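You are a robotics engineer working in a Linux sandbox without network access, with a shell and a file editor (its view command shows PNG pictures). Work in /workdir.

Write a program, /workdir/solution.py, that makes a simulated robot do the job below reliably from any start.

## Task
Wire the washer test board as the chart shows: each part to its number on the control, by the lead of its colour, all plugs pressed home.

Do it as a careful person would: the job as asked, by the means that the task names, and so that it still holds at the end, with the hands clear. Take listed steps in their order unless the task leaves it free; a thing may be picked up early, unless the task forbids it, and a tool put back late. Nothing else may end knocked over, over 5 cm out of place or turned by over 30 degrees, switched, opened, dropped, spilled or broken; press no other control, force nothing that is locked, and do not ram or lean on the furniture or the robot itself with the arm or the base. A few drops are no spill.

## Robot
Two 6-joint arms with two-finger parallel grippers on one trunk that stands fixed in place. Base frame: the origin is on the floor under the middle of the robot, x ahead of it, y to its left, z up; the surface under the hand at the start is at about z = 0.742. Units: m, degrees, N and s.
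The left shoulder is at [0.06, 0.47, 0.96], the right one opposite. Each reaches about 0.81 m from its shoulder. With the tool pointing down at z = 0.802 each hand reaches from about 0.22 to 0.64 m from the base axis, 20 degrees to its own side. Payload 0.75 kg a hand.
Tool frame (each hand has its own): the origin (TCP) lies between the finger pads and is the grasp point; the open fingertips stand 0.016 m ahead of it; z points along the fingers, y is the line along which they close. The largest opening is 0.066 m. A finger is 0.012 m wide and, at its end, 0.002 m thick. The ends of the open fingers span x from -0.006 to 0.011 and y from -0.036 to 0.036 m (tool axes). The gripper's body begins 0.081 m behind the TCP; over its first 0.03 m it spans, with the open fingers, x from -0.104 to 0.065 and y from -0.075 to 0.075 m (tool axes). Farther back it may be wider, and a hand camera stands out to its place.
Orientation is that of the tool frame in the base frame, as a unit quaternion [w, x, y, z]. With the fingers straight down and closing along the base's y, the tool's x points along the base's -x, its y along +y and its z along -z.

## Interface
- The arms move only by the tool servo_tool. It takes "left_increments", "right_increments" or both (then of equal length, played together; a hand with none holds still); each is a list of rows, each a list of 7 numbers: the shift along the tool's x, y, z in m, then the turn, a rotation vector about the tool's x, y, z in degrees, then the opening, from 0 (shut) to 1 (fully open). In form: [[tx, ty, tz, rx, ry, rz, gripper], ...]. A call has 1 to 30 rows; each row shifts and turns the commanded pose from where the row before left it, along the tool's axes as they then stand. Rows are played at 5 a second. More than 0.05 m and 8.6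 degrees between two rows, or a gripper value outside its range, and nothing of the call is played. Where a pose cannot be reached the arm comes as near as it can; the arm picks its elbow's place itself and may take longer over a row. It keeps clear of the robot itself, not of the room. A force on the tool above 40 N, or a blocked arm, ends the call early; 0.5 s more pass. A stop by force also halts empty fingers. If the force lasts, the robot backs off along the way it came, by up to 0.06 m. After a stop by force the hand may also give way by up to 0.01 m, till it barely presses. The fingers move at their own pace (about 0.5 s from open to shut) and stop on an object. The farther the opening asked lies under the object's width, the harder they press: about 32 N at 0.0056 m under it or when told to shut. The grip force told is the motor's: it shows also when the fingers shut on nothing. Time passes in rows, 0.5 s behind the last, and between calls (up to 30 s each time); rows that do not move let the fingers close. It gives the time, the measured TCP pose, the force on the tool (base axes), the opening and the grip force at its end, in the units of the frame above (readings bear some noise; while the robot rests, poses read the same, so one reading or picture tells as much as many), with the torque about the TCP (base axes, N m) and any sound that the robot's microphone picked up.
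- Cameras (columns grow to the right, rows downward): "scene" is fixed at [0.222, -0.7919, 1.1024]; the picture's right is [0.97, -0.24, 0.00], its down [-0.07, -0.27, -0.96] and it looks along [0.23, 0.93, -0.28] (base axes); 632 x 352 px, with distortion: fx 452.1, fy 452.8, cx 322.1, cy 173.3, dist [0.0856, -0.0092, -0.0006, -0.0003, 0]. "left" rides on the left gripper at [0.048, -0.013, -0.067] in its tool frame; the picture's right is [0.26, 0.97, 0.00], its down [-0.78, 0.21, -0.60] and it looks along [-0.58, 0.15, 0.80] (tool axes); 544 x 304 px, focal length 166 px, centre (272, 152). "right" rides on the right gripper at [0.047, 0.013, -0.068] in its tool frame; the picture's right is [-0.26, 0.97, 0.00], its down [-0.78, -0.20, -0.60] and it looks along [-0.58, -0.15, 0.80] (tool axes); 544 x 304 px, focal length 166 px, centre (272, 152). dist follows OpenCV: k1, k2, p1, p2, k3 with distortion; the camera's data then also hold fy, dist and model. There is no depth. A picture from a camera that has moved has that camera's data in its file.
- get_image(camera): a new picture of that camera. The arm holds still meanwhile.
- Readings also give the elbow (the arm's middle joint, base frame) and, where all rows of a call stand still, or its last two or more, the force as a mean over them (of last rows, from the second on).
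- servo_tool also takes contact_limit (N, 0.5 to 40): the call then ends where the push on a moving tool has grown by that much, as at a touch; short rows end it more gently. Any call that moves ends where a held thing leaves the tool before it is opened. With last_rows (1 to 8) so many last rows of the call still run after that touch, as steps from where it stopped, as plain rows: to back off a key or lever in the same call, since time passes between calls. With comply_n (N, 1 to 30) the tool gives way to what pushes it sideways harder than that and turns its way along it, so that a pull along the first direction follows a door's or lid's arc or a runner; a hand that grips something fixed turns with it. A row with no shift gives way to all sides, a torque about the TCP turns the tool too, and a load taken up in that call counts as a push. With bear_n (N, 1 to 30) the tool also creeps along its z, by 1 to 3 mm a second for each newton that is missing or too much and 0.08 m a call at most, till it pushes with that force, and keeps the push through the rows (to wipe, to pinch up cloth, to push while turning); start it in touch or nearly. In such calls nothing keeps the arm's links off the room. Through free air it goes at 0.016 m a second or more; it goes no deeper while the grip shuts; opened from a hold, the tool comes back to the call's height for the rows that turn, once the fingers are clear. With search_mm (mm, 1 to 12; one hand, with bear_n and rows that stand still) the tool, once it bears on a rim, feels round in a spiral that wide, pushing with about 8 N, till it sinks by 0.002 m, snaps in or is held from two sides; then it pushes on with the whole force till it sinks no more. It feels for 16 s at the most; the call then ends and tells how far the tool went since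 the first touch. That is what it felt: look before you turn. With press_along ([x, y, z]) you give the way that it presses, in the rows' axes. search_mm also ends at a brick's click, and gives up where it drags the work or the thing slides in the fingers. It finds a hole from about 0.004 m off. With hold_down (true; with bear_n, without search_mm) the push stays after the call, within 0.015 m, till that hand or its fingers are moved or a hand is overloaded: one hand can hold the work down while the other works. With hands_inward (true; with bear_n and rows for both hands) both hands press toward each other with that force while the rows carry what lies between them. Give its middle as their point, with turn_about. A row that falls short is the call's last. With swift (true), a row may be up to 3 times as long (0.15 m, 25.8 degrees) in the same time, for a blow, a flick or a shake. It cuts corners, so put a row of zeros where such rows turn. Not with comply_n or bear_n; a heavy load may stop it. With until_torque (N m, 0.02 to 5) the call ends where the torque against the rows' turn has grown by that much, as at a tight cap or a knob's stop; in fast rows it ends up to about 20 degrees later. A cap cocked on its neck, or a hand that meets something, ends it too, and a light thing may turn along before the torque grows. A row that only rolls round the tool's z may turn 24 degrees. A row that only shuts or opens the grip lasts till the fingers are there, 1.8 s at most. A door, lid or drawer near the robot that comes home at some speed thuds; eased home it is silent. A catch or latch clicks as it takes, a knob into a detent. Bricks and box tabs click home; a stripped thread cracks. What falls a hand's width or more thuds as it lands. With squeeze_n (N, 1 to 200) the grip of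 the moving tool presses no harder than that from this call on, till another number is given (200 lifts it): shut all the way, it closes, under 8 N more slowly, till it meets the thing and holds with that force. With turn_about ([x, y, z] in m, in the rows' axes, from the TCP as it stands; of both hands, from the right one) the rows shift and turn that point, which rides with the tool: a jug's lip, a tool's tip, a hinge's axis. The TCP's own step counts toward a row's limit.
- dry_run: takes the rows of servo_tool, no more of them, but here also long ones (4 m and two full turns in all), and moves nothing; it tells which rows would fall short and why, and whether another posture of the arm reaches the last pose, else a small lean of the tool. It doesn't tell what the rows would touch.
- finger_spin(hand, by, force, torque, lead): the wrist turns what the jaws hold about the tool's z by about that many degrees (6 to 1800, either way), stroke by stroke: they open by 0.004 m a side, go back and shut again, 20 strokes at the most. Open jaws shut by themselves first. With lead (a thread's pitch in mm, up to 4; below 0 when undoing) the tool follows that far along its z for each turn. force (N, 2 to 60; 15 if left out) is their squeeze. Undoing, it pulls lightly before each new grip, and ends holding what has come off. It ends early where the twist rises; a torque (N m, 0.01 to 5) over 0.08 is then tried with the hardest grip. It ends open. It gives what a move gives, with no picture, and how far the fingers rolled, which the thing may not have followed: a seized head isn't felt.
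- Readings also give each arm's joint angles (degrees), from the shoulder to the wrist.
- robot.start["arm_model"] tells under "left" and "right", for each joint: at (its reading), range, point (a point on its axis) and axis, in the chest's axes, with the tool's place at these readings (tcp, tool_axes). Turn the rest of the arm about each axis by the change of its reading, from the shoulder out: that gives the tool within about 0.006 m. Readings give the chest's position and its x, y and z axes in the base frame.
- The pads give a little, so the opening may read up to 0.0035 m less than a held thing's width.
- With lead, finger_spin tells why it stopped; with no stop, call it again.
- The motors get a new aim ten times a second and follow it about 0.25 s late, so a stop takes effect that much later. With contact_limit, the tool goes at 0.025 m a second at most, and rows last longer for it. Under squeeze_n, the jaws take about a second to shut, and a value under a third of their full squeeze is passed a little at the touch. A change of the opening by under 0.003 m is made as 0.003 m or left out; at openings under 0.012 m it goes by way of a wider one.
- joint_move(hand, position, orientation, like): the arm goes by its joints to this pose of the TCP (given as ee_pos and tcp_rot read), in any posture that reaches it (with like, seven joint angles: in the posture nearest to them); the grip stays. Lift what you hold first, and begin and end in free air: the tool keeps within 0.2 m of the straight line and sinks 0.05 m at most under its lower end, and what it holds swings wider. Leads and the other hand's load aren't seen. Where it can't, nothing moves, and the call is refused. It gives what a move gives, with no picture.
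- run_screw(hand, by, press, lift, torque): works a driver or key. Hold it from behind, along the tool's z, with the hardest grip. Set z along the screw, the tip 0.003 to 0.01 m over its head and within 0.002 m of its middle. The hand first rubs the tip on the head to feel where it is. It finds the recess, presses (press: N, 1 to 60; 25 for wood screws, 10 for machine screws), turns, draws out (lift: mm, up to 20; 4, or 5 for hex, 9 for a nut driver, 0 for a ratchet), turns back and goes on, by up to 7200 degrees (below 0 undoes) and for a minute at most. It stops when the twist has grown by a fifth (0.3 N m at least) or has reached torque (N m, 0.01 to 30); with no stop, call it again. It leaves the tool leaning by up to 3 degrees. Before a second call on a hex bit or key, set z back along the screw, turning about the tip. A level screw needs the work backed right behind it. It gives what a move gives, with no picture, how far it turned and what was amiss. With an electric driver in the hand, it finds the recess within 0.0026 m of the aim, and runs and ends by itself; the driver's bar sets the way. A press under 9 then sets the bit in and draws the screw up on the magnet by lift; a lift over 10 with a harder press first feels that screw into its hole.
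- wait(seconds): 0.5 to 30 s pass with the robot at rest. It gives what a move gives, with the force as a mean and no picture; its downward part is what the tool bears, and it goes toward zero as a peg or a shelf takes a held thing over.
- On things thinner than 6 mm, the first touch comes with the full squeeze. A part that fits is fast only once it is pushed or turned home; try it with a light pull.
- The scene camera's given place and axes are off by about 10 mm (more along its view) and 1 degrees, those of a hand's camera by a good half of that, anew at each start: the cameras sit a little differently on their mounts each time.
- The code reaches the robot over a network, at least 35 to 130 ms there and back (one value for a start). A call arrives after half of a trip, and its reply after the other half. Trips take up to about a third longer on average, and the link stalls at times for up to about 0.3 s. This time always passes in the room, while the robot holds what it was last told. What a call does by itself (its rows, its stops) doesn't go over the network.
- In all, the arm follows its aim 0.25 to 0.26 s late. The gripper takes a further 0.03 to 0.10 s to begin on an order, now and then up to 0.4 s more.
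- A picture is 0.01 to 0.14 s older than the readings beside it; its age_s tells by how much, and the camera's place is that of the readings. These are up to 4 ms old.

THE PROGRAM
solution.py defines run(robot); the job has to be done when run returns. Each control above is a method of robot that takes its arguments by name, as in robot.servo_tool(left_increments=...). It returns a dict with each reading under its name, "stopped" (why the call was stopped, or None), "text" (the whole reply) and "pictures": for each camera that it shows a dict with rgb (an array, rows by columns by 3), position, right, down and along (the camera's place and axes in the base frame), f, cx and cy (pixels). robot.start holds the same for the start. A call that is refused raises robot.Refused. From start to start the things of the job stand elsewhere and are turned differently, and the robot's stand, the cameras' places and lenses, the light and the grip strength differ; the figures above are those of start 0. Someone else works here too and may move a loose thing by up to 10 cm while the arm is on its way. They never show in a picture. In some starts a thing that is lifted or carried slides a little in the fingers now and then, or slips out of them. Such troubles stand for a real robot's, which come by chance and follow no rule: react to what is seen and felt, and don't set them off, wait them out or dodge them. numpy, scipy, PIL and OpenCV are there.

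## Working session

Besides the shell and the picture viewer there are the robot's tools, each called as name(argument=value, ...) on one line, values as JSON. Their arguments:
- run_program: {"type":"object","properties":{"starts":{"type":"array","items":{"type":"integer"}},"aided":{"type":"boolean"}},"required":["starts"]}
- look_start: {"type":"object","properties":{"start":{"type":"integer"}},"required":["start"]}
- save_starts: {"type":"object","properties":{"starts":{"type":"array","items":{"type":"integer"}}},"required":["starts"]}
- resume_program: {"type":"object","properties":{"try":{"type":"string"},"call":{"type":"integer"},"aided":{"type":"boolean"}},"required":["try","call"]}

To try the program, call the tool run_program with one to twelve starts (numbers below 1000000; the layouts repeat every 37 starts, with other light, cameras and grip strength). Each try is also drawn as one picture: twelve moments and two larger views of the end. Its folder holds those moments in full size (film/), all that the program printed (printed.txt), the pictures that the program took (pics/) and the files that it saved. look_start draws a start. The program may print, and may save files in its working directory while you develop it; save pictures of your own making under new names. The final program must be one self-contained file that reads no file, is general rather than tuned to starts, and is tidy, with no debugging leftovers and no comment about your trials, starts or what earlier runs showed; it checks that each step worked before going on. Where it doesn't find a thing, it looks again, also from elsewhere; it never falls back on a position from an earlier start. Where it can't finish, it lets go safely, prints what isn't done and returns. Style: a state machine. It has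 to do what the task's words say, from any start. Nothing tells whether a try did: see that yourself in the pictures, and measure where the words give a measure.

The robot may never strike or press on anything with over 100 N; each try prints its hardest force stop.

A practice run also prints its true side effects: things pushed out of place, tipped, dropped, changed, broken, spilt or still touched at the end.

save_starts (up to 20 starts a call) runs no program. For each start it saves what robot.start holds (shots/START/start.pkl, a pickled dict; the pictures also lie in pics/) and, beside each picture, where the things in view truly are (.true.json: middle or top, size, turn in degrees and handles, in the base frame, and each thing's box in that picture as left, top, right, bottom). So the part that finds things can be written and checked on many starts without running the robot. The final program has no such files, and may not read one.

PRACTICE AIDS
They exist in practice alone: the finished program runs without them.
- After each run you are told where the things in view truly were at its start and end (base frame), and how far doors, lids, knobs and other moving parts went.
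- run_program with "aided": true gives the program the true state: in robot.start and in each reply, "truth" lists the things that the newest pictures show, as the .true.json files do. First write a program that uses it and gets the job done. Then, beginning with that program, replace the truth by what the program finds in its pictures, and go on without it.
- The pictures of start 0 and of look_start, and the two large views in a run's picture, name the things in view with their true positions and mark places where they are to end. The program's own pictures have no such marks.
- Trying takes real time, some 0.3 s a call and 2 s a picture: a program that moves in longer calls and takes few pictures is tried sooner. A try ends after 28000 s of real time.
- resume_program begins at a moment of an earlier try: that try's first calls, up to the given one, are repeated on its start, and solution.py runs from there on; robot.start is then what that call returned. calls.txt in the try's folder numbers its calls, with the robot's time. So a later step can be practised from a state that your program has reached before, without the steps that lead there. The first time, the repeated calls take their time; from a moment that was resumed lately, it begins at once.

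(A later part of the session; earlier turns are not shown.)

```bash
cd /workdir && ls && wc -l src/*.py && cat src/80_job.py
```

```text
dev
pics
runs
shots
solution.py
src
start0
view
   94 src/10_geometry.py
   67 src/15_kinematics.py
  139 src/20_edges.py
   92 src/30_camera.py
   73 src/40_board.py
   55 src/45_rig.py
  152 src/50_arms.py
  159 src/60_plugs.py
  187 src/70_planner.py
  589 src/80_job.py
 1607 total


# ---------------------------------------------------------------- the job

# The chart: the parts from left to right, each with its lead's colour and its number on the control.
CHART = (("coin drop", "yellow", 2), ("door lock", "red", 1), ("water valve", "blue", 4),
         ("level switch", "green", 5), ("drain pump", "black", 3))
SOCKETS = {colour: ((0, y), (CONTROL_X, CONTROL_YS[number - 1])) for y, (_, colour, number) in zip(PART_YS, CHART)}
ORDER = ("green", "blue", "black", "red", "yellow")
OPEN, WIDE_OPEN = 0.032, 0.044
SLACK, TAUT = 0.2, 0.22
MOST_TRIES = 6
SURE, POSSIBLE = 0.62, 0.48
# Ways for a hand to leave the work: a step ahead and to the left, a yaw, and a raising of the fingers.
EXITS = ((0, 0, 0, 0), (0.04, 0, 0, 30), (0, 0.07, 0, 0), (0, -0.07, 0, 0), (0, 0, 50, 0), (0, 0, -50, 0))


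class Job:
    """The state machine: each state is a method that returns the next one."""

    def __init__(self, robot):
        self.rig, self.seated, self.begun, self.snapped = Rig(), set(), set(), set()
        self.arms = Arms(robot, self.rig)
        self.plan = Planner(self.arms, self.seated)
        self.loose = {colour: [] for colour in SOCKETS}
        self.tries = {socket: 0 for pair in SOCKETS.values() for socket in pair}
        self.views, self.turns, self.misses, self.low = [], [], [], {}
        self.bearings = itertools.cycle((0, 180, 90, -90))
        self.passes = self.mishaps = 0
        self.colour = self.socket = self.inserter = None
        self.plug = self.anchor = self.holder = self.held = None

    # Moving about

    def on_board(self, x, y, z):
        return carry(self.rig.board, np.array([[x, y, z]]) * MM)[0]

    def rest_pose(self, hand):
        return tool_pose([0.3, 0.38 * SIDE[hand], 1.02])

    def aloft(self, hand):
        return self.arms.pose(hand)[2, 3] > self.rig.board[2, 3] + 0.05

    def go(self, goals, pace=1.0):
        """Travel to poses, rising first and sinking last where they lie low."""
        routes = {}
        for hand, goal in goals.items():
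            ends = (self.arms.pose(hand), goal)
            level = 0.785 + min(0.13, 0.02 + 0.5 * apart(*ends)[0])
            routes[hand] = [self.plan.ease(hand, shift((level - end[2, 3]) * Z) @ end)
                            for end in ends if end[2, 3] < level - 0.02] + [goal]
        self.arms.move(routes, pace)

    def rest(self, *hands):
        goals = {hand: self.rest_pose(hand) for hand in hands}
        goals = {hand: pose for hand, pose in goals.items() if apart(self.arms.pose(hand), pose)[0] > 0.05}
        if goals:
            self.go(goals)

    def withdraw(self, hand, exits):
        """Rise gently from the work; where a lead has caught on the hand, sink back and slip out another way."""
        low = self.low[hand]
        for x, y, yaw, tilt in exits:
            dodge = put(turn(Z, yaw) @ low @ turn(Y, -tilt), place(low) + [x, y, 0.04])
            route = [low, *(self.plan.ease(hand, shift(rise * Z) @ dodge, 0.003, 5) for rise in (0, 0.13))]
            with contextlib.suppress(Mishap):
                self.arms.move({hand: route}, 0.5, contact_limit=20)
                break
            note("snagged", x, y, yaw, tilt, place(self.arms.pose(hand) - low) / MM)  #D

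    # Looking

    def look_from(self, hand, wish, leeway=0.03):
        self.go({hand: self.plan.ease(hand, wish, leeway)})
        return self.arms.look(hand)

    def scan(self, spot):
        """Three views onto a spot, by the nearer hand."""
        hand = "left" if spot[1] > 0 else "right"
        self.rest(OTHER[hand])
        self.arms.opening[hand] = FULL_GAP
        return [self.look_from(hand, backed(tool_pose(spot, -70 * SIDE[hand], tilt) @ turn(X, lean), 0.17))
                for tilt, lean in ((0, 15), (20, 0), (0, -15))]

    def first_sight(self, hand):
        """Find where the camera sits on this hand, and with it the board."""
        arms, rig, views = self.arms, self.rig, [self.arms.look(hand)]
        told = inverse(forward(hand, views[0].joints)) @ views[0].told_pose
        for x, y in ((0.3, 0.2), (0.37, 0.05), (0.42, -0.05), (0.32, 0), (0.42, 0.14), (0.34, -0.1)):
            arms.move({hand: tool_pose([x, y * SIDE[hand], 1.03])})
            views.append(arms.look(hand))
            if len(views) > 2:
                rig.mount[hand], share = fit_mount(views, told)
                view = arms.look(hand)
                seen = share > 0.6 and rig.learn(view, find_board(view))
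                note("mount", hand, share, seen)  #D
                if seen:
                    return
                del rig.mount[hand]
        raise Mishap("the board was not found")

    def loose_plugs(self, views, colour):
        """The poses of the loose plugs of this colour that the views show best, and how sure that is."""
        found = [locate_plug(views_of(views, place(guess)) or views, colour, guess)
                 for guess in plug_guesses(views, colour, self.rig.board, self.plan.likely)]
        if not found:
            return [], 0
        poses, sureness = (np.array(part) for part in zip(*found))
        sureness -= 0.3 * (1 - self.plan.likely(place(poses)))
        sureness -= 0.04 * sum(norm(place(poses) - miss) < 0.015 for miss in self.misses)
        note("seen", colour, *[np.r_[place(inverse(self.rig.board) @ p) / MM, s * 100] for p, s in zip(poses, sureness)])  #D
        plugs = []
        for index in np.argsort(-sureness)[:(sureness > min(SURE, sureness.max()) - 0.08).sum()]:
            if all(norm(place(poses[index] - other)) > 0.016 for other in plugs):
                plugs.append(poses[index])
        return plugs[:2 - len(self.seated.intersection(SOCKETS[colour]))], sureness.max()

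    # Holding

    def held_pose(self):
        if not self.arms.grips(self.holder):
            raise Mishap("the plug has slipped out")
        return self.arms.pose(self.holder) @ self.held

    def measure_held(self, hands):
        """Look at the held plug with these hands' cameras and correct its pose in the grip; gives the views."""
        self.held_pose()
        views = [self.arms.look(hand) for hand in hands]
        expected = squared_up(self.held, self.arms.gap(self.holder))
        held, fit = fit_held(views, self.arms.pose(self.holder), expected)
        note("held", *hands, fit.share, fit.met, place(held)[::2] / MM, grip_angle(held), "moved", grip_roll(held), (place(held) - place(self.held))[::2] / MM, grip_angle(held) - grip_angle(self.held))  #D
        shot("held", views, self.arms.pose(self.holder) @ held)  #D
        if fit.share > 0.33:
            self.held = squared_up(held, self.arms.gap(self.holder))
        elif len(hands) > 1:
            raise Mishap("the plug is not to be seen between the fingers")
        return views

    def shut_on(self, hand, plug, kinds):
        """Shut a hand on a plug at this pose; False unless the gap tells of one of these kinds of grip."""
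        held = inverse(self.arms.pose(hand)) @ plug
        self.arms.grip(hand, 0)
        self.low.clear()
        note("shut", hand, self.arms.gap(hand) / MM, place(held) / MM, grip_angle(held), grip_roll(held))  #D
        if grip_kind(self.arms.gap(hand)) not in kinds:
            return False
        self.holder, self.held = hand, squared_up(held, self.arms.gap(hand))
        return True

    def let_go(self, hand, distance=0.05):
        """Open a hand and take it away: backward in free air, upward from the work."""
        self.arms.grip(hand, max(OPEN, self.arms.opening[hand]))
        if hand == self.holder:
            self.holder = None
        if self.aloft(hand):
            self.arms.move({hand: backed(self.arms.pose(hand), distance)}, 0.6)
        else:
            self.low[hand] = self.arms.pose(hand)
            self.withdraw(hand, EXITS)

    def ready(self):
        """Whether the plug is held so that it can be pressed home: by its rear, and at a good angle."""
        pads = carry(inverse(self.held), PAD[None])[0] / MM
        grips = np.array([inverse(self.held), self.plan.insertion(self.socket)[1]])
        cost, least = self.plan.pressing(self.holder, self.socket, grips)
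        return (self.arms.gap(self.holder) > 14 * MM and norm(pads[:2]) < 5.5 and pads[2] < 4
                and 5 < grip_angle(self.held) < 72 and cost < least + 8)

    def rank(self, socket):
        """Of a lead's sockets the one farther to its hand's side comes first: the other end is to lie out there."""
        return 0.3 * socket[0] - SIDE[self.plan.insertion(socket)[0]] * socket[1]

    def root(self):
        """Where the lead is plugged in already, if it is."""
        sockets = self.seated.intersection(SOCKETS[self.colour])
        return self.on_board(*sockets.pop(), 30) if sockets else None

    def free_spot(self, aside):
        """A place on the table this far (mm) to the holder's side, in easy reach and clear of the other leads."""
        spots = np.array([self.on_board(x, SIDE[self.holder] * aside, TABLE_Z) for x in range(-20, 101, 20)])
        others = [plug for colour in SOCKETS if colour != self.colour for plug in self.loose[colour]]
        room = norm(spots[:, None] - np.reshape(others, (-1, 3))).min(1, initial=0.1)
        away, stretch = norm(spots - self.on_board(*self.socket, 0)), norm(spots - SHOULDER[self.holder])
        return spots[(room - 0.3 * away - 4 * np.maximum(0, stretch - 0.5) ** 2).argmax()]

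    # Plugging in

    def depth(self):
        """How far the held plug's tip lies below the socket's mouth; beside the mouth it counts as above it."""
        miss = carry(inverse(self.plan.socket_pose(self.socket)) @ self.held_pose(), TIP * [Z] * MM)[0] - TIP * Z * MM
        return miss[2] if norm(miss[:2]) < 6 * MM else -2 * MM

    def skim(self, lag):
        """Set the tip down on a bare spot beside the mouth and run it across, pushing a lead out of the way."""
        arms, hand = self.arms, self.holder
        pose = self.plan.socket_pose(self.socket) @ inverse(self.held)
        for bearing in itertools.islice(self.bearings, 4):
            way = turn(Z, heading(place(pose) - SHOULDER[hand]) + bearing)[:3, 0]
            start = shift(-0.016 * way) @ pose
            arms.move({hand: shift(0.015 * Z) @ [arms.pose(hand), start]}, 0.3, lag)
            arms.bear(hand, shift(-2 * MM * Z) @ start, 1, lag)
            note("skim", bearing, mmdeg(inverse(self.plan.socket_pose(self.socket)) @ self.held_pose())[:3])  #D
            if arms.pose(hand)[2, 3] < pose[2, 3] + 1.5 * MM:
                break
        for length in (-0.008, 0.004, 0.018):
            arms.move({hand: shift(length * way - MM * Z) @ pose}, 0.1, lag)
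            note("   to", mmdeg(inverse(self.plan.socket_pose(self.socket)) @ self.held_pose())[:3])  #D
        arms.look(hand)  #D
        arms.move({hand: shift([0.015 * way + 2 * MM * Z, 2 * MM * Z]) @ pose}, 0.3, lag)

    def touch_down(self, lag):
        """Lower the tip onto the mouth, clearing leads away that it meets; gives the pose to press from and the lag."""
        arms, hand = self.arms, self.holder
        pose = self.plan.socket_pose(self.socket, -3 * MM) @ inverse(self.held)
        for attempt in range(4):
            if attempt:
                self.skim(lag)
            arms.settle(hand, shift((5 if attempt else 6) * MM * Z) @ pose, Z)
            note("hover", mmdeg(inverse(self.plan.socket_pose(self.socket)) @ arms.pose(hand) @ self.held), arms.joints(hand))  #D
            settled = arms.lag(hand)
            arms.bear(hand, pose, 2, settled)
            note("pressed", 2, "snap" in arms.sounds, mmdeg(inverse(self.plan.socket_pose(self.socket)) @ self.held_pose()), np.array(arms.reply[hand + "_contact_force"]))  #D
            arms.look(hand)  #D
            if self.depth() > -1.5 * MM:
                break
        return pose, settled

    def feel_in(self, pose, lag):
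        """Work the plug's tip into the mouth, feeling for it if need be; gives the pose to press from."""
        arms, hand = self.arms, self.holder
        for wiggles in (0, 5):
            if self.depth() < 3 * MM:
                arms.bear(hand, pose, 9, lag, wiggles)
                note("pressed", 9, "snap" in arms.sounds, mmdeg(inverse(self.plan.socket_pose(self.socket)) @ self.held_pose()), np.array(arms.reply[hand + "_contact_force"]))  #D
        if self.depth() > 2.3 * MM:
            return pose
        arms.bear(hand, pose, 0, lag)
        arms.search(hand)
        note("pressed", 9, "search", "snap" in arms.sounds, mmdeg(inverse(self.plan.socket_pose(self.socket)) @ self.held_pose()), np.array(arms.reply[hand + "_contact_force"]))  #D
        self.measure_held([hand])
        return shift(place((self.held_pose() - pose @ self.held) @ shift(TIP * Z * MM))) @ pose

    def press(self, pose, lag, force, wiggles=5):
        """Press down on the held plug from the height that it has got to; a negative force pulls."""
        sunk = self.arms.pose(self.holder)[2, 3] - pose[2, 3] - 2 * MM * (force > 0)
        self.arms.bear(self.holder, shift(sunk * Z) @ pose, force, lag, wiggles)
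        if wiggles: note("pressed", force, "snap" in self.arms.sounds, mmdeg(inverse(self.plan.socket_pose(self.socket)) @ self.held_pose()), np.array(self.arms.reply[self.holder + "_contact_force"]))  #D

    def press_home(self, pose, lag):
        """While the tip is in the mouth, press harder till the plug snaps, and once more; then ease off."""
        for force, depth in ((13, 0.8), (19, 1.8), (24, 2.5), (28, 2.5), (16, 2.5)):
            if "snap" not in self.arms.sounds and depth * MM < self.depth() < 11 * MM:
                self.press(pose, lag, force)
        if "snap" in self.arms.sounds:
            self.press(pose, lag, 18)
        self.press(pose, lag, -3, 0)
        if "snap" in self.arms.sounds:
            self.arms.sounds.remove("snap")
            self.snapped.add(self.socket)

    def pull_out(self, pose, lag):
        """Draw the held plug out of its socket again; False if it does not come."""
        for force in (-10, -16, -22, -27):
            self.press(pose, lag, force)
            if self.depth() < 0:
                self.arms.move({self.holder: shift(0.03 * Z) @ pose}, 0.3, lag)
                self.arms.sounds.discard("pop")
                return True
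        self.press(pose, lag, 3, 0)
        return False

    # States

    def survey(self):
        """Calibrate the cameras and the arms on the board, and note where the leads lie."""
        arms, rig, views = self.arms, self.rig, []
        arms.opening = {hand: FULL_GAP for hand in HANDS}
        arms.move({hand: self.rest_pose(hand) for hand in HANDS})
        for hand, side in SIDE.items():
            self.first_sight(hand)
< truncated lines 302-314 >
...se[colour] = [place(plug) for plug in self.loose_plugs(views, colour)[0]]
        return self.choose

    def choose(self):
        """Take up the next empty socket, of each lead the outer one first."""
        if "pop" in self.arms.sounds:
            return self.inspect
        for most in (3, MOST_TRIES):
            for colour in ORDER:
                for socket in sorted(SOCKETS[colour], key=self.rank):
                    if socket not in self.seated and self.tries[socket] < most:
                        self.tries[socket] += 1
                        self.colour, self.socket, self.inserter = colour, socket, self.plan.insertion(socket)[0]
                        self.passes = self.mishaps = 0
                        note("=====", colour, socket, self.inserter)  #D
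                        return self.check if socket in self.begun else self.find
        return self.inspect if self.socket else self.finish

    def find(self):
        """Look for the lead's loose plugs, first where they were last seen, and choose one."""
        spots = [self.on_board(x, y, TABLE_Z) for x, y in lattice((-30, 140), (-290, -90, 90, 290))]
        if self.loose[self.colour]:
            last = np.mean(self.loose[self.colour], 0)
            spots = sorted([last, *spots], key=lambda spot: norm(spot - last))
        finds = []
        while spots and len(finds) < 12:
            spot = spots.pop(0)
            views = self.scan(spot)
            plugs, sureness = self.loose_plugs(views, self.colour)
            finds.append((sureness, spot, plugs, views))
            if sureness > SURE and min(norm(place(plug) - spot) for plug in plugs) < 0.08:
                break
            if sureness > POSSIBLE and all(norm(place(plugs[0]) - find[1]) > 0.035 for find in finds):
                spots.insert(0, place(plugs[0]))
        sureness, _, plugs, self.views = max(finds, key=lambda find: find[0])
        if sureness < POSSIBLE:
            return self.choose
        plugs.sort(key=lambda plug: self.plan.pick(plug, self.stations())[0])
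        self.plug, self.loose[self.colour] = plugs[0], [place(plug) for plug in plugs]
        self.anchor = self.root()
        if len(plugs) > 1 and norm(place(plugs[1]) - self.on_board(*self.socket, 0)) < SLACK:
            self.anchor = place(plugs[1])
        return self.pick

    def stations(self):
        return {self.inserter: Planner.REAR, OTHER[self.inserter]: Planner.FRONT}

    def pick(self):
        """Close in on the plug, looking on the way, and grip it."""
        arms, plug = self.arms, self.plug
        failures = sum(norm(place(plug) - miss) < 0.03 for miss in self.misses)
        cost, hand, pose = self.plan.pick(plug, self.stations(), whim=4 * failures)
        self.misses.append(place(plug))
        self.rest(OTHER[hand])
        arms.opening[hand] = WIDE_OPEN
        for distance in (0.07, 0.025):
            if cost > UNREACHABLE:
                return self.choose
            if distance > 0.05:
                self.go({hand: backed(pose, distance)})
            else:
                arms.move({hand: backed(pose, distance)}, 0.6)
            self.views = [arms.look(hand), *self.views[:3]]
            plug, sureness = locate_plug(self.views, self.colour, plug)
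            shot("pick", self.views[:1], plug)  #D
            cost, hand, pose = self.plan.pick(plug, {hand: self.stations()[hand]}, pose)
            note("pick", hand, sureness, cost, place(inverse(self.rig.board) @ plug) / MM, plug[2, :3] / DEG, mmdeg(inverse(plug) @ pose)[3:])  #D
            if sureness < POSSIBLE:
                return self.choose
        arms.opening[hand] = (2 * np.abs(pose[:3, 1] @ plug[:3, :3]) @ BODY + 9) * MM
        arms.move({hand: backed(pose, 0.012)}, 0.4)
        arms.move({hand: pose}, 0.3)
        arms.settle(hand, pose, pose[:3, 1])
        askew = 8 < abs(grip_roll(inverse(pose) @ plug)) < 75
        if place(inverse(arms.pose(hand)) @ pose)[2] > 6 * MM:
            note("spread")  #D
            arms.grip(hand, 0.055)  # pushes aside the neighbour that a finger has come down on
        elif self.shut_on(hand, plug, ["narrow", "wide"] + ["across"] * int(askew)):
            return self.lift
        self.let_go(hand)
        return self.choose

    def lift(self):
        """Raise the plug and see how it sits between the fingers."""
        self.arms.move({self.holder: backed(self.arms.pose(self.holder), 0.06)}, 0.5)
        self.measure_held([self.holder])
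        self.misses.pop()
        return self.meet

    def meet(self):
        """Bring the plug to where the hands can pass it on till the inserter has it by its rear, tip forward."""
        arms, hand = self.arms, self.holder
        lifted = np.array([0.4, 0.12 * SIDE[hand], self.rig.board[2, 3] + 0.48])
        anchor, reach = (lifted, 0.06) if self.anchor is None else (self.anchor, SLACK)
        cost, plug, turns = self.plan.handover(hand, self.held, self.socket, anchor, reach, self.passes)
        self.passes += 1
        if cost > UNREACHABLE or self.passes > 4:
            note("no handover")  #D
            return self.put_down
        note("meet", cost, place(inverse(self.rig.board) @ plug) / MM, plug[2, :3], norm(place(plug) - anchor), *[self.rig.joints(h, plug @ g) for h, g in [(self.holder, inverse(self.held))] + turns])  #D
        self.plug, self.turns = plug, list(turns)
        pose = plug @ inverse(self.held)
        way = place(pose - arms.pose(hand))
        rise = shift(max(0, way[2]) * 0.4 * Z + 0.3 * way) @ arms.pose(hand)
        arms.move({hand: [self.plan.ease(hand, rise, angle=30), pose]}, 0.8)
        return self.hand_over

    def hand_over(self):
        """The free hand takes the plug; where it shuts on the other's fingers, it tries farther from them."""
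        arms, giver = self.arms, self.holder
        hand, grip = self.turns.pop(0)

        def goal(spacing=0.0):
            plug = self.held_pose()
            plug = plug @ turn(Z, 0 if plug[:3, 0] @ self.plug[:3, 0] > 0 else 180)
            return plug @ shift(-np.sign(grip[2, 2]) * spacing * Z) @ grip

        arms.opening[hand] = WIDE_OPEN
        distance, angle = apart(arms.pose(hand), goal())
        route = [backed(goal(), 0.03)]
        if distance > 0.12 or angle > 70:
            route = [backed(arms.pose(hand), 0.04)] * int(distance < 0.12) + [backed(goal(), 0.09)] + route
        arms.move({hand: route})
        kinds = [("wide", "across", "narrow")[np.digitize(abs(grip_roll(inverse(grip))), (15, 75))]]
        for attempt, spacing in enumerate(np.array([1.5 * ("across" in kinds), 2, 4, 0]) * MM):
            self.measure_held(HANDS)
            pose = goal(spacing)
            arms.move({hand: pose}, 0.3)
            if arms.settle(hand, pose, pose[:3, 1]) and apart(pose, goal(spacing))[0] < 5 * MM:
                if self.shut_on(hand, self.held_pose(), kinds if attempt < 3 else ("narrow", "wide")):
                    break
            arms.grip(hand, WIDE_OPEN)
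            arms.move({hand: backed(goal(), 0.03)}, 0.5)
        else:
            raise Mishap("the other hand got no hold of the plug")
        self.let_go(giver)
        if self.turns:
            return self.hand_over
        self.measure_held(HANDS)
        arms.move({giver: [backed(arms.pose(giver), 0.05), self.rest_pose(giver)]})
        return self.carry if self.ready() else self.meet

    def carry(self):
        """Bring the plug over its socket, laying a hanging end of the lead down beside the board."""
        arms, hand = self.arms, self.holder
        hover = self.plan.socket_pose(self.socket, 0.03) @ inverse(self.held)
        route = []
        if self.anchor is None:
            spot = self.free_spot(min(420, SIDE[hand] * self.socket[1] + 320))
            foot = self.on_board(*self.socket, TABLE_Z)
            self.anchor = foot + 0.18 * unit(spot - foot) + 0.03 * X
            arms.move({hand: [self.plan.ease(hand, shift(0.08 * Z) @ arms.pose(hand)),
                              self.plan.ease(hand, put(hover, spot + 0.4 * Z), 0.02, 40)]}, 0.6)
            arms.wait(6)
            route = [put(hover, spot + 0.15 * Z)]
        self.loose[self.colour] = [self.anchor]
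        span = place(hover) - self.anchor
        route.append(shift(max(0.06, np.sqrt(max(0, TAUT ** 2 - norm(span[:2]) ** 2)) - span[2]) * Z) @ hover)
        arms.move({hand: [self.plan.ease(hand, pose, 0.015, 25) for pose in route]}, 0.6)
        arms.wait(2)
        arms.move({hand: hover}, 0.4)
        return self.insert

    def insert(self):
        """Line the plug's tip up with the socket's mouth, clear of leads, and press it in."""
        arms, hand = self.arms, self.holder
        for attempt in range(4):
            view, = self.measure_held([hand])
            if not self.ready():
                break
            self.rig.learn(view)
            above, near, hover = (self.plan.socket_pose(self.socket, height) @ inverse(self.held)
                                  for height in (0.028, 0.012, 0.003))
            arms.move({hand: near}, 0.3)
            free_lag = arms.lag(hand)
            arms.move({hand: hover}, 0.3)
            self.begun.add(self.socket)
            self.snapped.discard(self.socket)
            pose, lag = self.touch_down(free_lag)
            self.press_home(self.feel_in(pose, lag), lag)
            if self.socket not in self.snapped:
                self.measure_held([hand])
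            if self.socket in self.snapped or self.depth() > 3 * MM:
                return self.check
            arms.move({hand: above}, 0.3, free_lag)
            self.begun.remove(self.socket)
        return self.meet

    def check(self):
        """Let the plug stand and see if it is home; else press anew, and pull it out if a lead is caught under it."""
        arms, hand, socket = self.arms, self.holder or self.inserter, self.socket
        self.rest(OTHER[hand])
        for attempt in range(4):
            self.holder, grip = None, self.plan.regrip(hand, socket)
            arms.grip(hand, OPEN)
            if apart(arms.pose(hand), self.plan.socket_pose(socket) @ grip)[0] > 0.03:
                self.go({hand: backed(self.plan.socket_pose(socket) @ grip, 0.05)})
                arms.move({hand: backed(self.plan.socket_pose(socket) @ grip, 0.015)}, 0.4)
            gap = seat_gap(arms.look(hand), self.rig.board, socket)
            if gap is None:
                gap = 1.7 * MM if socket in self.snapped else 4.5 * MM
            if gap < (1.3 + 0.3 * attempt if socket in self.snapped else attempt - 2) * MM:
                self.seated.add(socket)
                break
            plug = self.plan.socket_pose(socket, gap - 9 * MM)
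            arms.move({hand: plug @ grip}, 0.4)
            arms.settle(hand, plug @ grip, Z)
            lag = arms.lag(hand)
            if not self.shut_on(hand, plug, ("wide", "across")):
                self.loose[self.colour] = [place(plug)]
                break
            if attempt >= 3 - (socket in self.snapped) and self.passes < 5 and self.pull_out(plug @ grip, lag):
                self.passes += 1
                self.begun.remove(socket)
                self.anchor = place(plug) - 0.1 * Z if self.root() is None else self.root()
                return self.carry
            self.press_home(plug @ grip, lag)
        else:
            self.let_go(hand)
            return self.choose
        self.begun.remove(socket)
        self.let_go(hand)
        return self.choose

    def inspect(self):
        """Look at each seated plug; one that is gone or has come up is taken in hand again."""
        self.arms.sounds.discard("pop")
        self.socket = None
        for hand in HANDS:
            self.rest(OTHER[hand])
            self.arms.opening[hand] = FULL_GAP
            for socket in sorted(self.seated):
                inserter, grip = self.plan.insertion(socket)
                if inserter == hand and self.tries[socket] < MOST_TRIES:
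                    wish = backed(self.plan.socket_pose(socket, 0.02) @ grip, 0.035)
                    gaps = (seat_gap(self.look_from(hand, wish @ turn(X, lean), 0.003), self.rig.board, socket)
                            for lean in (0, 12, -12))
                    if not any(gap is not None and gap < (1.8 + 0.2 * self.tries[socket]) * MM for gap in gaps):
                        self.seated.remove(socket)
                        self.begun.add(socket)
        note("inspected", len(self.seated))  #D
        return self.choose

    def recover(self):
        """After a mishap: clear the empty hands away, then go on with the held plug or look for it again."""
        self.mishaps += 1
        stop = self.arms.reply["stopped"] or ""
        if self.holder and (self.socket in self.begun or self.mishaps > 2 or not self.arms.grips(self.holder)):
            fallen = place(self.arms.pose(self.holder)) * [1, 1, 0] + self.on_board(0, 0, TABLE_Z) * Z
            self.holder, self.loose[self.colour] = None, [fallen]
        for hand in HANDS:
            if hand != self.holder and apart(self.arms.pose(hand), self.rest_pose(hand))[0] > 0.05:
                if hand in stop and hand in self.low and self.aloft(hand):
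                    self.withdraw(hand, self.plan.random.permutation(EXITS[1:]))
                self.let_go(hand, 0.08)
                self.rest(hand)
        return self.meet if self.holder else self.choose if self.colour else self.survey

    def put_down(self):
        """Lay the held plug beside the board, or on its bare middle if the lead is too short, to begin anew."""
        hand, spot, root = self.holder, self.free_spot(245), self.root()
        if root is not None and norm(spot - root) > 0.27:
            spot = self.on_board(55, -100 * SIDE[hand], BOARD_Z)
        self.rest(OTHER[hand])
        wish = tool_pose(spot + 0.05 * Z, heading(spot - SHOULDER[hand]), 20)
        self.go({hand: self.plan.ease(hand, wish, 0.01, 30)}, 0.6)
        self.let_go(hand)
        self.loose[self.colour] = [spot]
        return self.choose

    def finish(self):
        """End with both hands empty and clear of the work."""
        if self.holder:
            self.put_down()
        self.rest(*HANDS)

    def report(self):
        for part, colour, number in CHART:
            for socket, name in zip(SOCKETS[colour], (f"the {part}", f"control {number}")):
                if socket not in self.seated:
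                    print(f"Not done: the {colour} lead is not plugged into {name}.")


def run(robot):
    job = Job(robot)
    state, mishaps = job.survey, 0
    state = resume(job, robot) or state  #D
    while state:
        snap(job, state.__name__)  #D
        try:
            state = state()
        except (Mishap, robot.Refused) as mishap:
            print(f"In {state.__name__}: {mishap}")
            note("MISHAP", state.__name__, mishap)  #D
            mishaps += 1
            state = job.recover if mishaps < 20 else job.finish if mishaps < 24 else None
    job.report()
```

```bash
cd /workdir && sed -n 296,318p src/80_job.py && cat src/50_arms.py src/70_planner.py
```

```text
    def choose(self):
        """Take up the next empty socket, of each lead the outer one first."""
        if "pop" in self.arms.sounds:
            return self.inspect
        for most in (3, MOST_TRIES):
            for colour in ORDER:
                for socket in sorted(SOCKETS[colour], key=self.rank):
                    if socket not in self.seated and self.tries[socket] < most:
                        self.tries[socket] += 1
                        self.colour, self.socket, self.inserter = colour, socket, self.plan.insertion(socket)[0]
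                        self.passes = self.mishaps = 0
                        note("=====", colour, socket, self.inserter)  #D
                        return self.check if socket in self.begun else self.find
        return self.inspect if self.socket else self.finish

    def find(self):
        """Look for the lead's loose plugs, first where they were last seen, and choose one."""
        spots = [self.on_board(x, y, TABLE_Z) for x, y in lattice((-30, 140), (-290, -90, 90, 290))]
        if self.loose[self.colour]:
            last = np.mean(self.loose[self.colour], 0)
            spots = sorted([last, *spots], key=lambda spot: norm(spot - last))
        finds = []
        while spots and len(finds) < 12:


# ---------------------------------------------------------------- moving the arms

FULL_GAP = 0.066
# For each joint: how far friction keeps it from its aim (degrees), and its stiffness (N m a degree).
DEAD_BAND = np.array([0.28, 0.65, 0.42, 0.15, 0.12, 0.25])
STIFFNESS = np.array([0.75, 4.6, 4.0, 1.36, 0.65, 0.18])
SHOULDER_STOP = 67.8
WIGGLE = 0.8


class Mishap(Exception):
    """A step did not go as planned."""


def rows_needed(hand, path):
    """The share of a row that each step of a joint path takes at full speed."""
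    poses = forward(hand, path)
    shifts, turns = apart(poses[:-1], poses[1:])
    return np.max([shifts / 0.048, turns / 8.4, np.abs(np.diff(path, axis=0)).max(1) / 11], 0) + 1e-6


class Arms:
    """Moves the tools to true poses through servo_tool and keeps track of what each arm has been told."""

    def __init__(self, robot, rig):
        self.robot, self.rig, self.reply = robot, rig, robot.start
        self.aim = {hand: self.joints(hand) for hand in HANDS}
        self.slack = {hand: np.zeros(6) for hand in HANDS}
        self.opening = {hand: min(FULL_GAP, self.gap(hand)) for hand in HANDS}
        self.sounds = set()

    def joints(self, hand):
        joints = np.delete(np.array(self.reply[hand + "_joint angles"], float), 2)
        miss = self.reply[hand + "_ee_pos"] - place(forward(hand, joints))
        return joints + np.linalg.pinv(jacobian(hand, joints), 0.05) @ miss

    def pose(self, hand):
        return self.rig.tool(hand, self.joints(hand))

    def gap(self, hand):
        return self.reply[hand + "_finger_gap"]

    def grips(self, hand):
        return self.opening[hand] == 0 and self.gap(hand) > 8 * MM

    def lag(self, hand):
        """How far the load keeps the joints from their aim."""
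        return self.aim[hand] - self.slack[hand] - self.joints(hand)

    def listen(self, reply):
        for line in reply["text"].splitlines():
            self.sounds.update(sound for sound in ("snap", "pop") if line.startswith("heard") and sound in line)
        return reply

    def look(self, hand):
        picture = self.listen(self.robot.get_image(camera=hand))["pictures"][hand]
        view = View(picture, hand, self.joints(hand), self.gap(hand))
        view.index = len(SPY.log) - 1  #D
        if hand in self.rig.mount:
            view.pose = self.pose(hand) @ self.rig.mount[hand]
            if not self.grips(hand):
                view.mask_fingers(self.rig.mount[hand])
        return view

    def play(self, paths, **options):
        """One row for each entry of the hands' equally long joint paths; False if the call was stopped."""
        for first in range(0, len(next(iter(paths.values()))), 30):
            for hand, path in paths.items():
                part = np.array([self.aim[hand], *path[first:first + 30]])
                poses = forward(hand, part)
                steps = untwist(inverse(poses[:-1]) @ poses[1:]) / [1, 1, 1, DEG, DEG, DEG]
                opening = float(self.opening[hand] / FULL_GAP)
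                options[hand + "_increments"] = [row + [opening] for row in steps.round(8).tolist()]
                for step in np.diff(part, axis=0):
                    self.slack[hand] = np.clip(self.slack[hand] + step, -DEAD_BAND, DEAD_BAND)
                self.aim[hand] = part[-1]
            self.reply = self.listen(self.robot.servo_tool(**options))
            if self.reply["stopped"] or "out of reach" in self.reply["text"]:
                note("STOP", self.reply["stopped"] or "out of reach")  #D
                for hand in HANDS:
                    self.aim[hand], self.slack[hand] = self.joints(hand), np.zeros(6)
                return False
        return True

    def follow(self, routes, pace, **options):
        """Take the hands together through their joint waypoints, easing in and out."""
        marks = {hand: np.cumsum([0, *rows_needed(hand, route)]) for hand, route in routes.items()}
        for count in itertools.count(int(max(mark[-1] for mark in marks.values()) / pace) + 1):
            speeds = np.minimum(np.arange(1, count + 1), 3)
            progress = np.cumsum([0, *np.minimum(speeds, speeds[::-1])])
            paths = {hand: np.array([np.interp(progress / progress[-1], mark / mark[-1], angle)
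                                     for angle in routes[hand].T]).T for hand, mark in marks.items()}
            if all(rows_needed(hand, path).max() <= pace for hand, path in paths.items()):
                return self.play({hand: path[1:] for hand, path in paths.items()}, **options)

    def move(self, goals, pace=1.0, free_lag=None, **options):
        """Straight to each hand's pose, or through its list of poses, aiming past the joints' friction."""
        routes = {}
        for hand, poses in goals.items():
            now, lag, route = self.joints(hand), self.lag(hand) if free_lag is None else free_lag, [self.aim[hand]]
            for joints in self.rig.joints(hand, np.reshape(poses, (-1, 4, 4))):
                step, now = joints - now, joints
                lag = lag * np.exp(-(norm(step) / 40) ** 2)
                slack = np.where(np.abs(step) > 0.07, 0.9 * DEAD_BAND * np.sign(step), self.slack[hand] / 2)
                route.extend(straight(hand, route[-1], np.clip(joints + lag + slack, *JOINT_LIMITS)))
            routes[hand] = np.array(route)
        if not self.follow(routes, pace, **options):
            raise Mishap(self.reply["stopped"] or "a pose was out of reach")

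    def bear(self, hand, pose, force, lag, wiggles=0):
        """Wind up the soft joints till the tool, at this pose, presses straight down; then wiggle the wrist."""
        joints = self.rig.joints(hand, pose)
        sinking = self.rig.joints(hand, shift(-MM * Z) @ pose) - joints
        unloaded = joints + lag + 0.9 * DEAD_BAND * np.tanh(sinking / 0.03)
        winding = -jacobian(hand, joints)[2] / DEG / STIFFNESS
        aim = unloaded + winding * min(force, max(0, SHOULDER_STOP - unloaded[1]) / winding[1])
        swings = [(0, 0, 0, np.cos(phase), np.sin(phase), 0) for phase in np.arange(wiggles) * 150 * DEG]
        route = np.array([self.aim[hand], aim, *(aim + WIGGLE * np.array(swing) / STIFFNESS for swing in swings), aim])
        route[1:, 1] = np.minimum(route[1:, 1], SHOULDER_STOP)
        self.follow({hand: route}, 0.15)

    def search(self, hand):
        """Let the arm feel for a hole below the tool. If it finds none, a nudge into a stop brings its aim back."""
        aim, down = forward(hand, self.aim[hand]), -self.pose(hand)[2, :3]
        if self.play({hand: [self.aim[hand]] * 4}, bear_n=9, search_mm=4, press_along=down.tolist()):
            self.play({hand: [solve(hand, shift(-3 * MM * Z) @ aim)]}, contact_limit=0.5)

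    def settle(self, hand, pose, loose):
        """Correct the aim till the tool is at the pose, or blocked; a miss along the loose direction counts less."""
        corrections = np.zeros(3)
        for attempt in range(10):
            now, before = self.pose(hand), self.joints(hand)
            miss = place(now) - place(pose)
            corrections += miss
            if norm(miss - 0.6 * loose * (miss @ loose)) < (1 + 0.1 * attempt) * MM and apart(now, pose)[1] < 1.5:
                break
            if norm(miss) > 9 * MM or norm(corrections) > 18 * MM:
                note("blocked", miss / MM)  #D
                return False
            self.move({hand: pose}, 0.3)
            went = self.joints(hand) - before
            self.slack[hand] = np.where(np.abs(went) > 0.12, DEAD_BAND * np.sign(went), self.slack[hand])
        return True

    def grip(self, hand, gap):
        self.opening[hand] = gap
        self.play({hand: [self.aim[hand]] * 2})

    def wait(self, seconds):
        self.reply = self.listen(self.robot.wait(seconds=seconds))


# ---------------------------------------------------------------- choosing grips and poses

HAND_CORNERS = np.array([(x, y * side, z) for side in (1, -1) for x, y, z in (
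    (27, 42, -48), (-25, 42, -50), (66, 32, -62), (32, 75, -81), (-32, 75, -81), (-104, 30, -81),
    (-104, 30, -111), (45, 45, -200), (-45, 45, -200), (5, 32, -15))]) * MM
# Boxes (mm): the table, the board, the control and the parts in the board's frame; the robot's own deck.
FIXTURES = np.array([[(-900, -900, -900), (900, 900, TABLE_Z)], list(zip(BOARD_XS, BOARD_YS, (-90, BOARD_Z))),
                     [(103, -135, -90), (157, 135, 0)],
                     *([(-13, y - 15, -90), (13, y + 15, 0)] for y in PART_YS),
                     *([(-46, y - 22, -90), (-13, y + 22, 0)] for y in PART_YS)]) * MM
DECK = np.array([[(-900, -900, 0), (160, 900, 830)]]) * MM


def grip_pose(angle, along, across=0.0):
    """A tool in the plug's frame, its pads at a place (mm), the plug's tip turned by angle to its camera."""
    return shift(np.array([across, 0, along]) * MM) @ turn(Y, -angle) @ shift(-PAD)


def grip_angle(held):
    return np.arctan2(held[0, 2], held[2, 2]) / DEG


def grip_roll(held):
    return wrap(np.arctan2(held[1, 0], held[1, 1]) / DEG, 180)


def grip_kind(gap):
    """How shut fingers hold a plug, by the gap between them."""
    return (None, "narrow", "wide", "across", None)[np.digitize(gap / MM, (8, 14, 18.4, 22.5))]


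def squared_up(held, gap):
    """The pose of a plug in the tool's frame once the fingers have shut on it to this gap."""
    roll = {"narrow": 90, "wide": 0}.get(grip_kind(gap), grip_roll(held))
    return shift(place(held) * [1, 0, 1]) @ turn(Y, grip_angle(held)) @ turn(Z, roll)


def backed(poses, distance):
    return poses @ shift(-distance * Z)


def box_distance(points, boxes):
    """The signed distance of points from the nearest box."""
    beyond = np.maximum(boxes[:, 0] - points[..., None, :], points[..., None, :] - boxes[:, 1])
    return (norm(np.maximum(beyond, 0)) + np.minimum(beyond.max(-1), 0)).min(-1)


class Planner:
    """Weighs tool poses by how easily an arm takes them and how clear the hand stays."""

    # Where the pads take a plug (mm along it), and the cost of the weaker grip across its corners.
    FRONT, REAR, ACROSS = 11, -4, 6.5

    def __init__(self, arms, seated):
        self.arms, self.rig, self.seated = arms, arms.rig, seated
        self.random = np.random.RandomState(0)

    def socket_pose(self, socket, height=0.0):
        """The pose of a plug with its tip this high over the socket's mouth."""
        return self.rig.board @ shift(np.array([*socket, TIP[2]]) * MM + height * Z) @ turn(Y, 180)

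    def boxes(self):
        plugs = [[(x - 9, y - 12, 0), (x + 9, y + 12, 36)] for x, y in self.seated]
        return np.vstack([FIXTURES, np.reshape(plugs, (-1, 2, 3)) * MM])

    def clearance(self, points):
        """The signed distance of points from the table, the board with all that is on it, and the deck."""
        local = carry(inverse(self.rig.board), points)
        return np.minimum(box_distance(local, self.boxes()), box_distance(points, DECK))

    def buried(self, points):
        """How far points lie below the top of what is at or right beside them."""
        local, boxes = carry(inverse(self.rig.board), points)[..., None, :], self.boxes()
        beside = np.maximum(boxes[:, 0] - local, local - boxes[:, 1])[..., :2].max(-1)
        return ((boxes[:, 1, 2] - local[..., 2]) * ramp(beside, 2 * MM, 0)).max(-1)

    def likely(self, points):
        """How well each place suits a loose plug, which lies on something and not in it."""
        clearance = self.clearance(points)
        return ramp(clearance, -3 * MM, 3 * MM) - 0.25 * ramp(clearance, 8 * MM, 22 * MM)

    def effort(self, hand, poses, room=0.02):
        corners = carry(poses, HAND_CORNERS)
        local, free = carry(inverse(self.rig.board), corners), self.clearance(corners).min(-1)
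        chart = np.max([0.205 + 0.4 * local[..., 2] - 0.9 * local[..., 0], np.abs(local[..., 1]) - 0.27,
                        local[..., 2] - 0.225], 0).min(-1)
        crowding = 4 * np.maximum(0, 1 - free / room) ** 2 + 2 * np.maximum(0, 1 - chart / 0.03)
        return strain(self.rig.joints(hand, poses)) + crowding

    def ease(self, hand, wish, distance=0.03, angle=15):
        """A pose near the wished one that the arm takes easily."""
        spread = np.array([distance] * 3 + [angle * DEG] * 3)

        def score(values):
            return -self.effort(hand, wish @ twist(values), 0.04) - norm(values / spread) ** 2

        return wish @ twist(climb(score, np.zeros((1, 6)), spread, rounds=10)[0][0])

    def pressing(self, hand, socket, grips):
        """The cost of pressing a plug home by each grip; the shoulder needs room to bear down."""
        poses = self.socket_pose(socket) @ grips
        return self.effort(hand, poses) + (np.maximum(0, self.rig.joints(hand, poses)[..., 1] - 57) / 4) ** 2

    def insertion(self, socket):
        """The hand and the grip that suit a socket best: across the plug's corners only for a far one."""
        angles, rolls = lattice(np.arange(25, 63, 2.5), (0, 32, -32)).T
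        grips = turn(Z, rolls) @ grip_pose(angles, self.REAR)
        costs = np.array([self.pressing(hand, socket, grips) - SIDE[hand] * socket[1] / 40 for hand in HANDS])
        costs += ((angles - 30) / 18) ** 2 + self.ACROSS * (rolls != 0)
        hand, grip = np.unravel_index(costs.argmin(), costs.shape)
        return HANDS[hand], grips[grip]

    def regrip(self, hand, socket):
        """Some good grip on a plug that stands in its socket."""
        angles, rolls = lattice(np.arange(15, 63, 2.5), (0, 32, -32)).T
        grips = turn(Z, rolls) @ grip_pose(angles, self.REAR)
        costs = self.pressing(hand, socket, grips) + ((angles - 25) / 25) ** 2 + self.ACROSS * (rolls != 0)
        return grips[(costs + self.random.rand(len(costs))).argmin()]

    def pick(self, plug, stations, near=None, whim=0):
        """The cost, hand and tool pose for taking up a lying plug, each hand at its station along it."""
        upright = max((plug @ turn(Z, roll) for roll in range(0, 360, 90)), key=lambda pose: pose[2, 0])
        on_edge = abs(plug[2, 1]) > abs(plug[2, 0])
        upright = shift(np.clip(7.5 * MM - self.clearance(place(plug)[None])[0], -MM, 3 * MM) * Z) @ upright
        angle, lean, flip, rise = lattice(np.arange(37.5, 143, 7.5), np.arange(-40, 41, 5), (0, 180), (0, 3, 6)).T
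        height, width = BODY[[1, 0]] if on_edge else BODY[:2]
        fingertips = lattice((-6, 11), (-width - 6.5, width + 6.5), [16]) * MM
        options = []
        for hand, station in stations.items():
            pads = upright @ shift(station * MM * Z) @ turn(Z, lean) @ turn(Y, -angle)
            poses = shift(np.outer(rise + 0.12 * np.abs(lean), MM * Z)) @ pads @ turn(Z, flip) @ shift(-PAD)
            top_edges = carry(inverse(poses) @ upright, lattice([height], (-width, width), [station]) * MM)
            costs = (self.effort(hand, poses) + strain(self.rig.joints(hand, backed(poses, 0.04))) / 4
                     + (lean / 15) ** 2 + 20 * np.maximum(0, 0.8 + poses[:, 2, 2]) + (rise / (2 + 2 * on_edge)) ** 2
                     + 12 * ramp(self.buried(carry(poses, fingertips)).max(-1), 2 * MM, 11 * MM)
                     + 12 * ramp(top_edges[..., 2].max(-1), 11 * MM, 18 * MM))
            if station == self.FRONT:
                costs += ((angle - 110) / 20) ** 2 + UNREACHABLE * (angle < 90) + 3 * on_edge * (angle < 120)
            else:
                costs += ((angle - 80) / 30) ** 2 + flip / 150
            costs += whim * self.random.rand(len(costs)) if near is None else (apart(poses, near)[1] / 20) ** 2
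            options.append((costs.min() + 2 * whim * self.random.rand(), hand, poses[costs.argmin()]))
        return min(options, key=lambda option: option[0])

    def meeting(self, turns, last, anchor, reach):
        """The cost and plug pose that suit these turns of (hand, grip) and the way on to the last joints."""
        def score(values):
            poses, cost = twist(values), 0
            joints = [self.rig.joints(hand, poses @ grip) for hand, grip in turns]
            for hand, grip in turns:
                cost += self.effort(hand, poses @ grip, 0.11)
                cost += strain(self.rig.joints(hand, backed(poses @ grip, 0.06))) / 2
            cost += (norm(joints[0] - self.arms.joints(turns[0][0])) + norm(joints[-1] - last)) / 200
            cost += norm(joints[1] - self.arms.joints(turns[1][0])) / 400
            cost += sum((norm(again - joints[0]) / 120) ** 2 for again in joints[2:])
            cost += (np.maximum(0, norm(place(poses) - anchor) - reach) / 0.025) ** 2
            cost += (np.maximum(0, 0.3 - poses[:, 0, 3]) / 0.03) ** 2 + 4 * np.maximum(0, 0.2 - poses[:, 2, 2]) ** 2
            return -cost

        turned = Rotation.random(1200, random_state=self.random).as_rotvec()
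        centre = anchor + unit(np.array([0.38, 0, 1.2]) - anchor) * reach
        starts = np.c_[np.tile(centre, (len(turned), 1)), turned]
        starts = starts[np.argsort(-score(starts))[:4]]
        found, scores = climb(score, starts, np.array([0.03] * 3 + [0.2] * 3), rounds=8, brood=40)
        return -scores[0], twist(found[0])

    def handover(self, holder, held, socket, anchor, reach, whim):
        """Where to bring a held plug and the grips by which it gets ready; whim gives other ways a chance."""
        def facing(first, second):
            return first[:3, 2] @ second[:3, 2] < np.cos(108 * DEG)

        inserter, ready = self.insertion(socket)
        grip, helper = inverse(held), OTHER[inserter]
        last = self.rig.joints(inserter, self.socket_pose(socket) @ ready)
        rolls = turn(Z, np.arange(0, 360, 90))
        readies = rolls[::2] @ ready
        if holder == helper:
            ways = [[(inserter, ready)] for ready in readies if facing(grip, ready)]
            ways = ways or [[(inserter, rear)] for rear in rolls @ grip_pose(45, self.REAR) if facing(grip, rear)]
        else:
            fronts = [*(rolls @ grip_pose(135, self.FRONT)), *(rolls @ grip_pose(165, self.FRONT))]
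            ways = [[(helper, front), (inserter, ready)] for front in fronts
                    for ready in readies if facing(grip, front) and facing(front, ready)]
        plans = [(*self.meeting([(holder, grip), *way], last, anchor, reach), way) for way in ways]
        return min(plans, key=lambda plan: plan[0] + whim * self.random.rand(), default=(np.inf, None, None))
```

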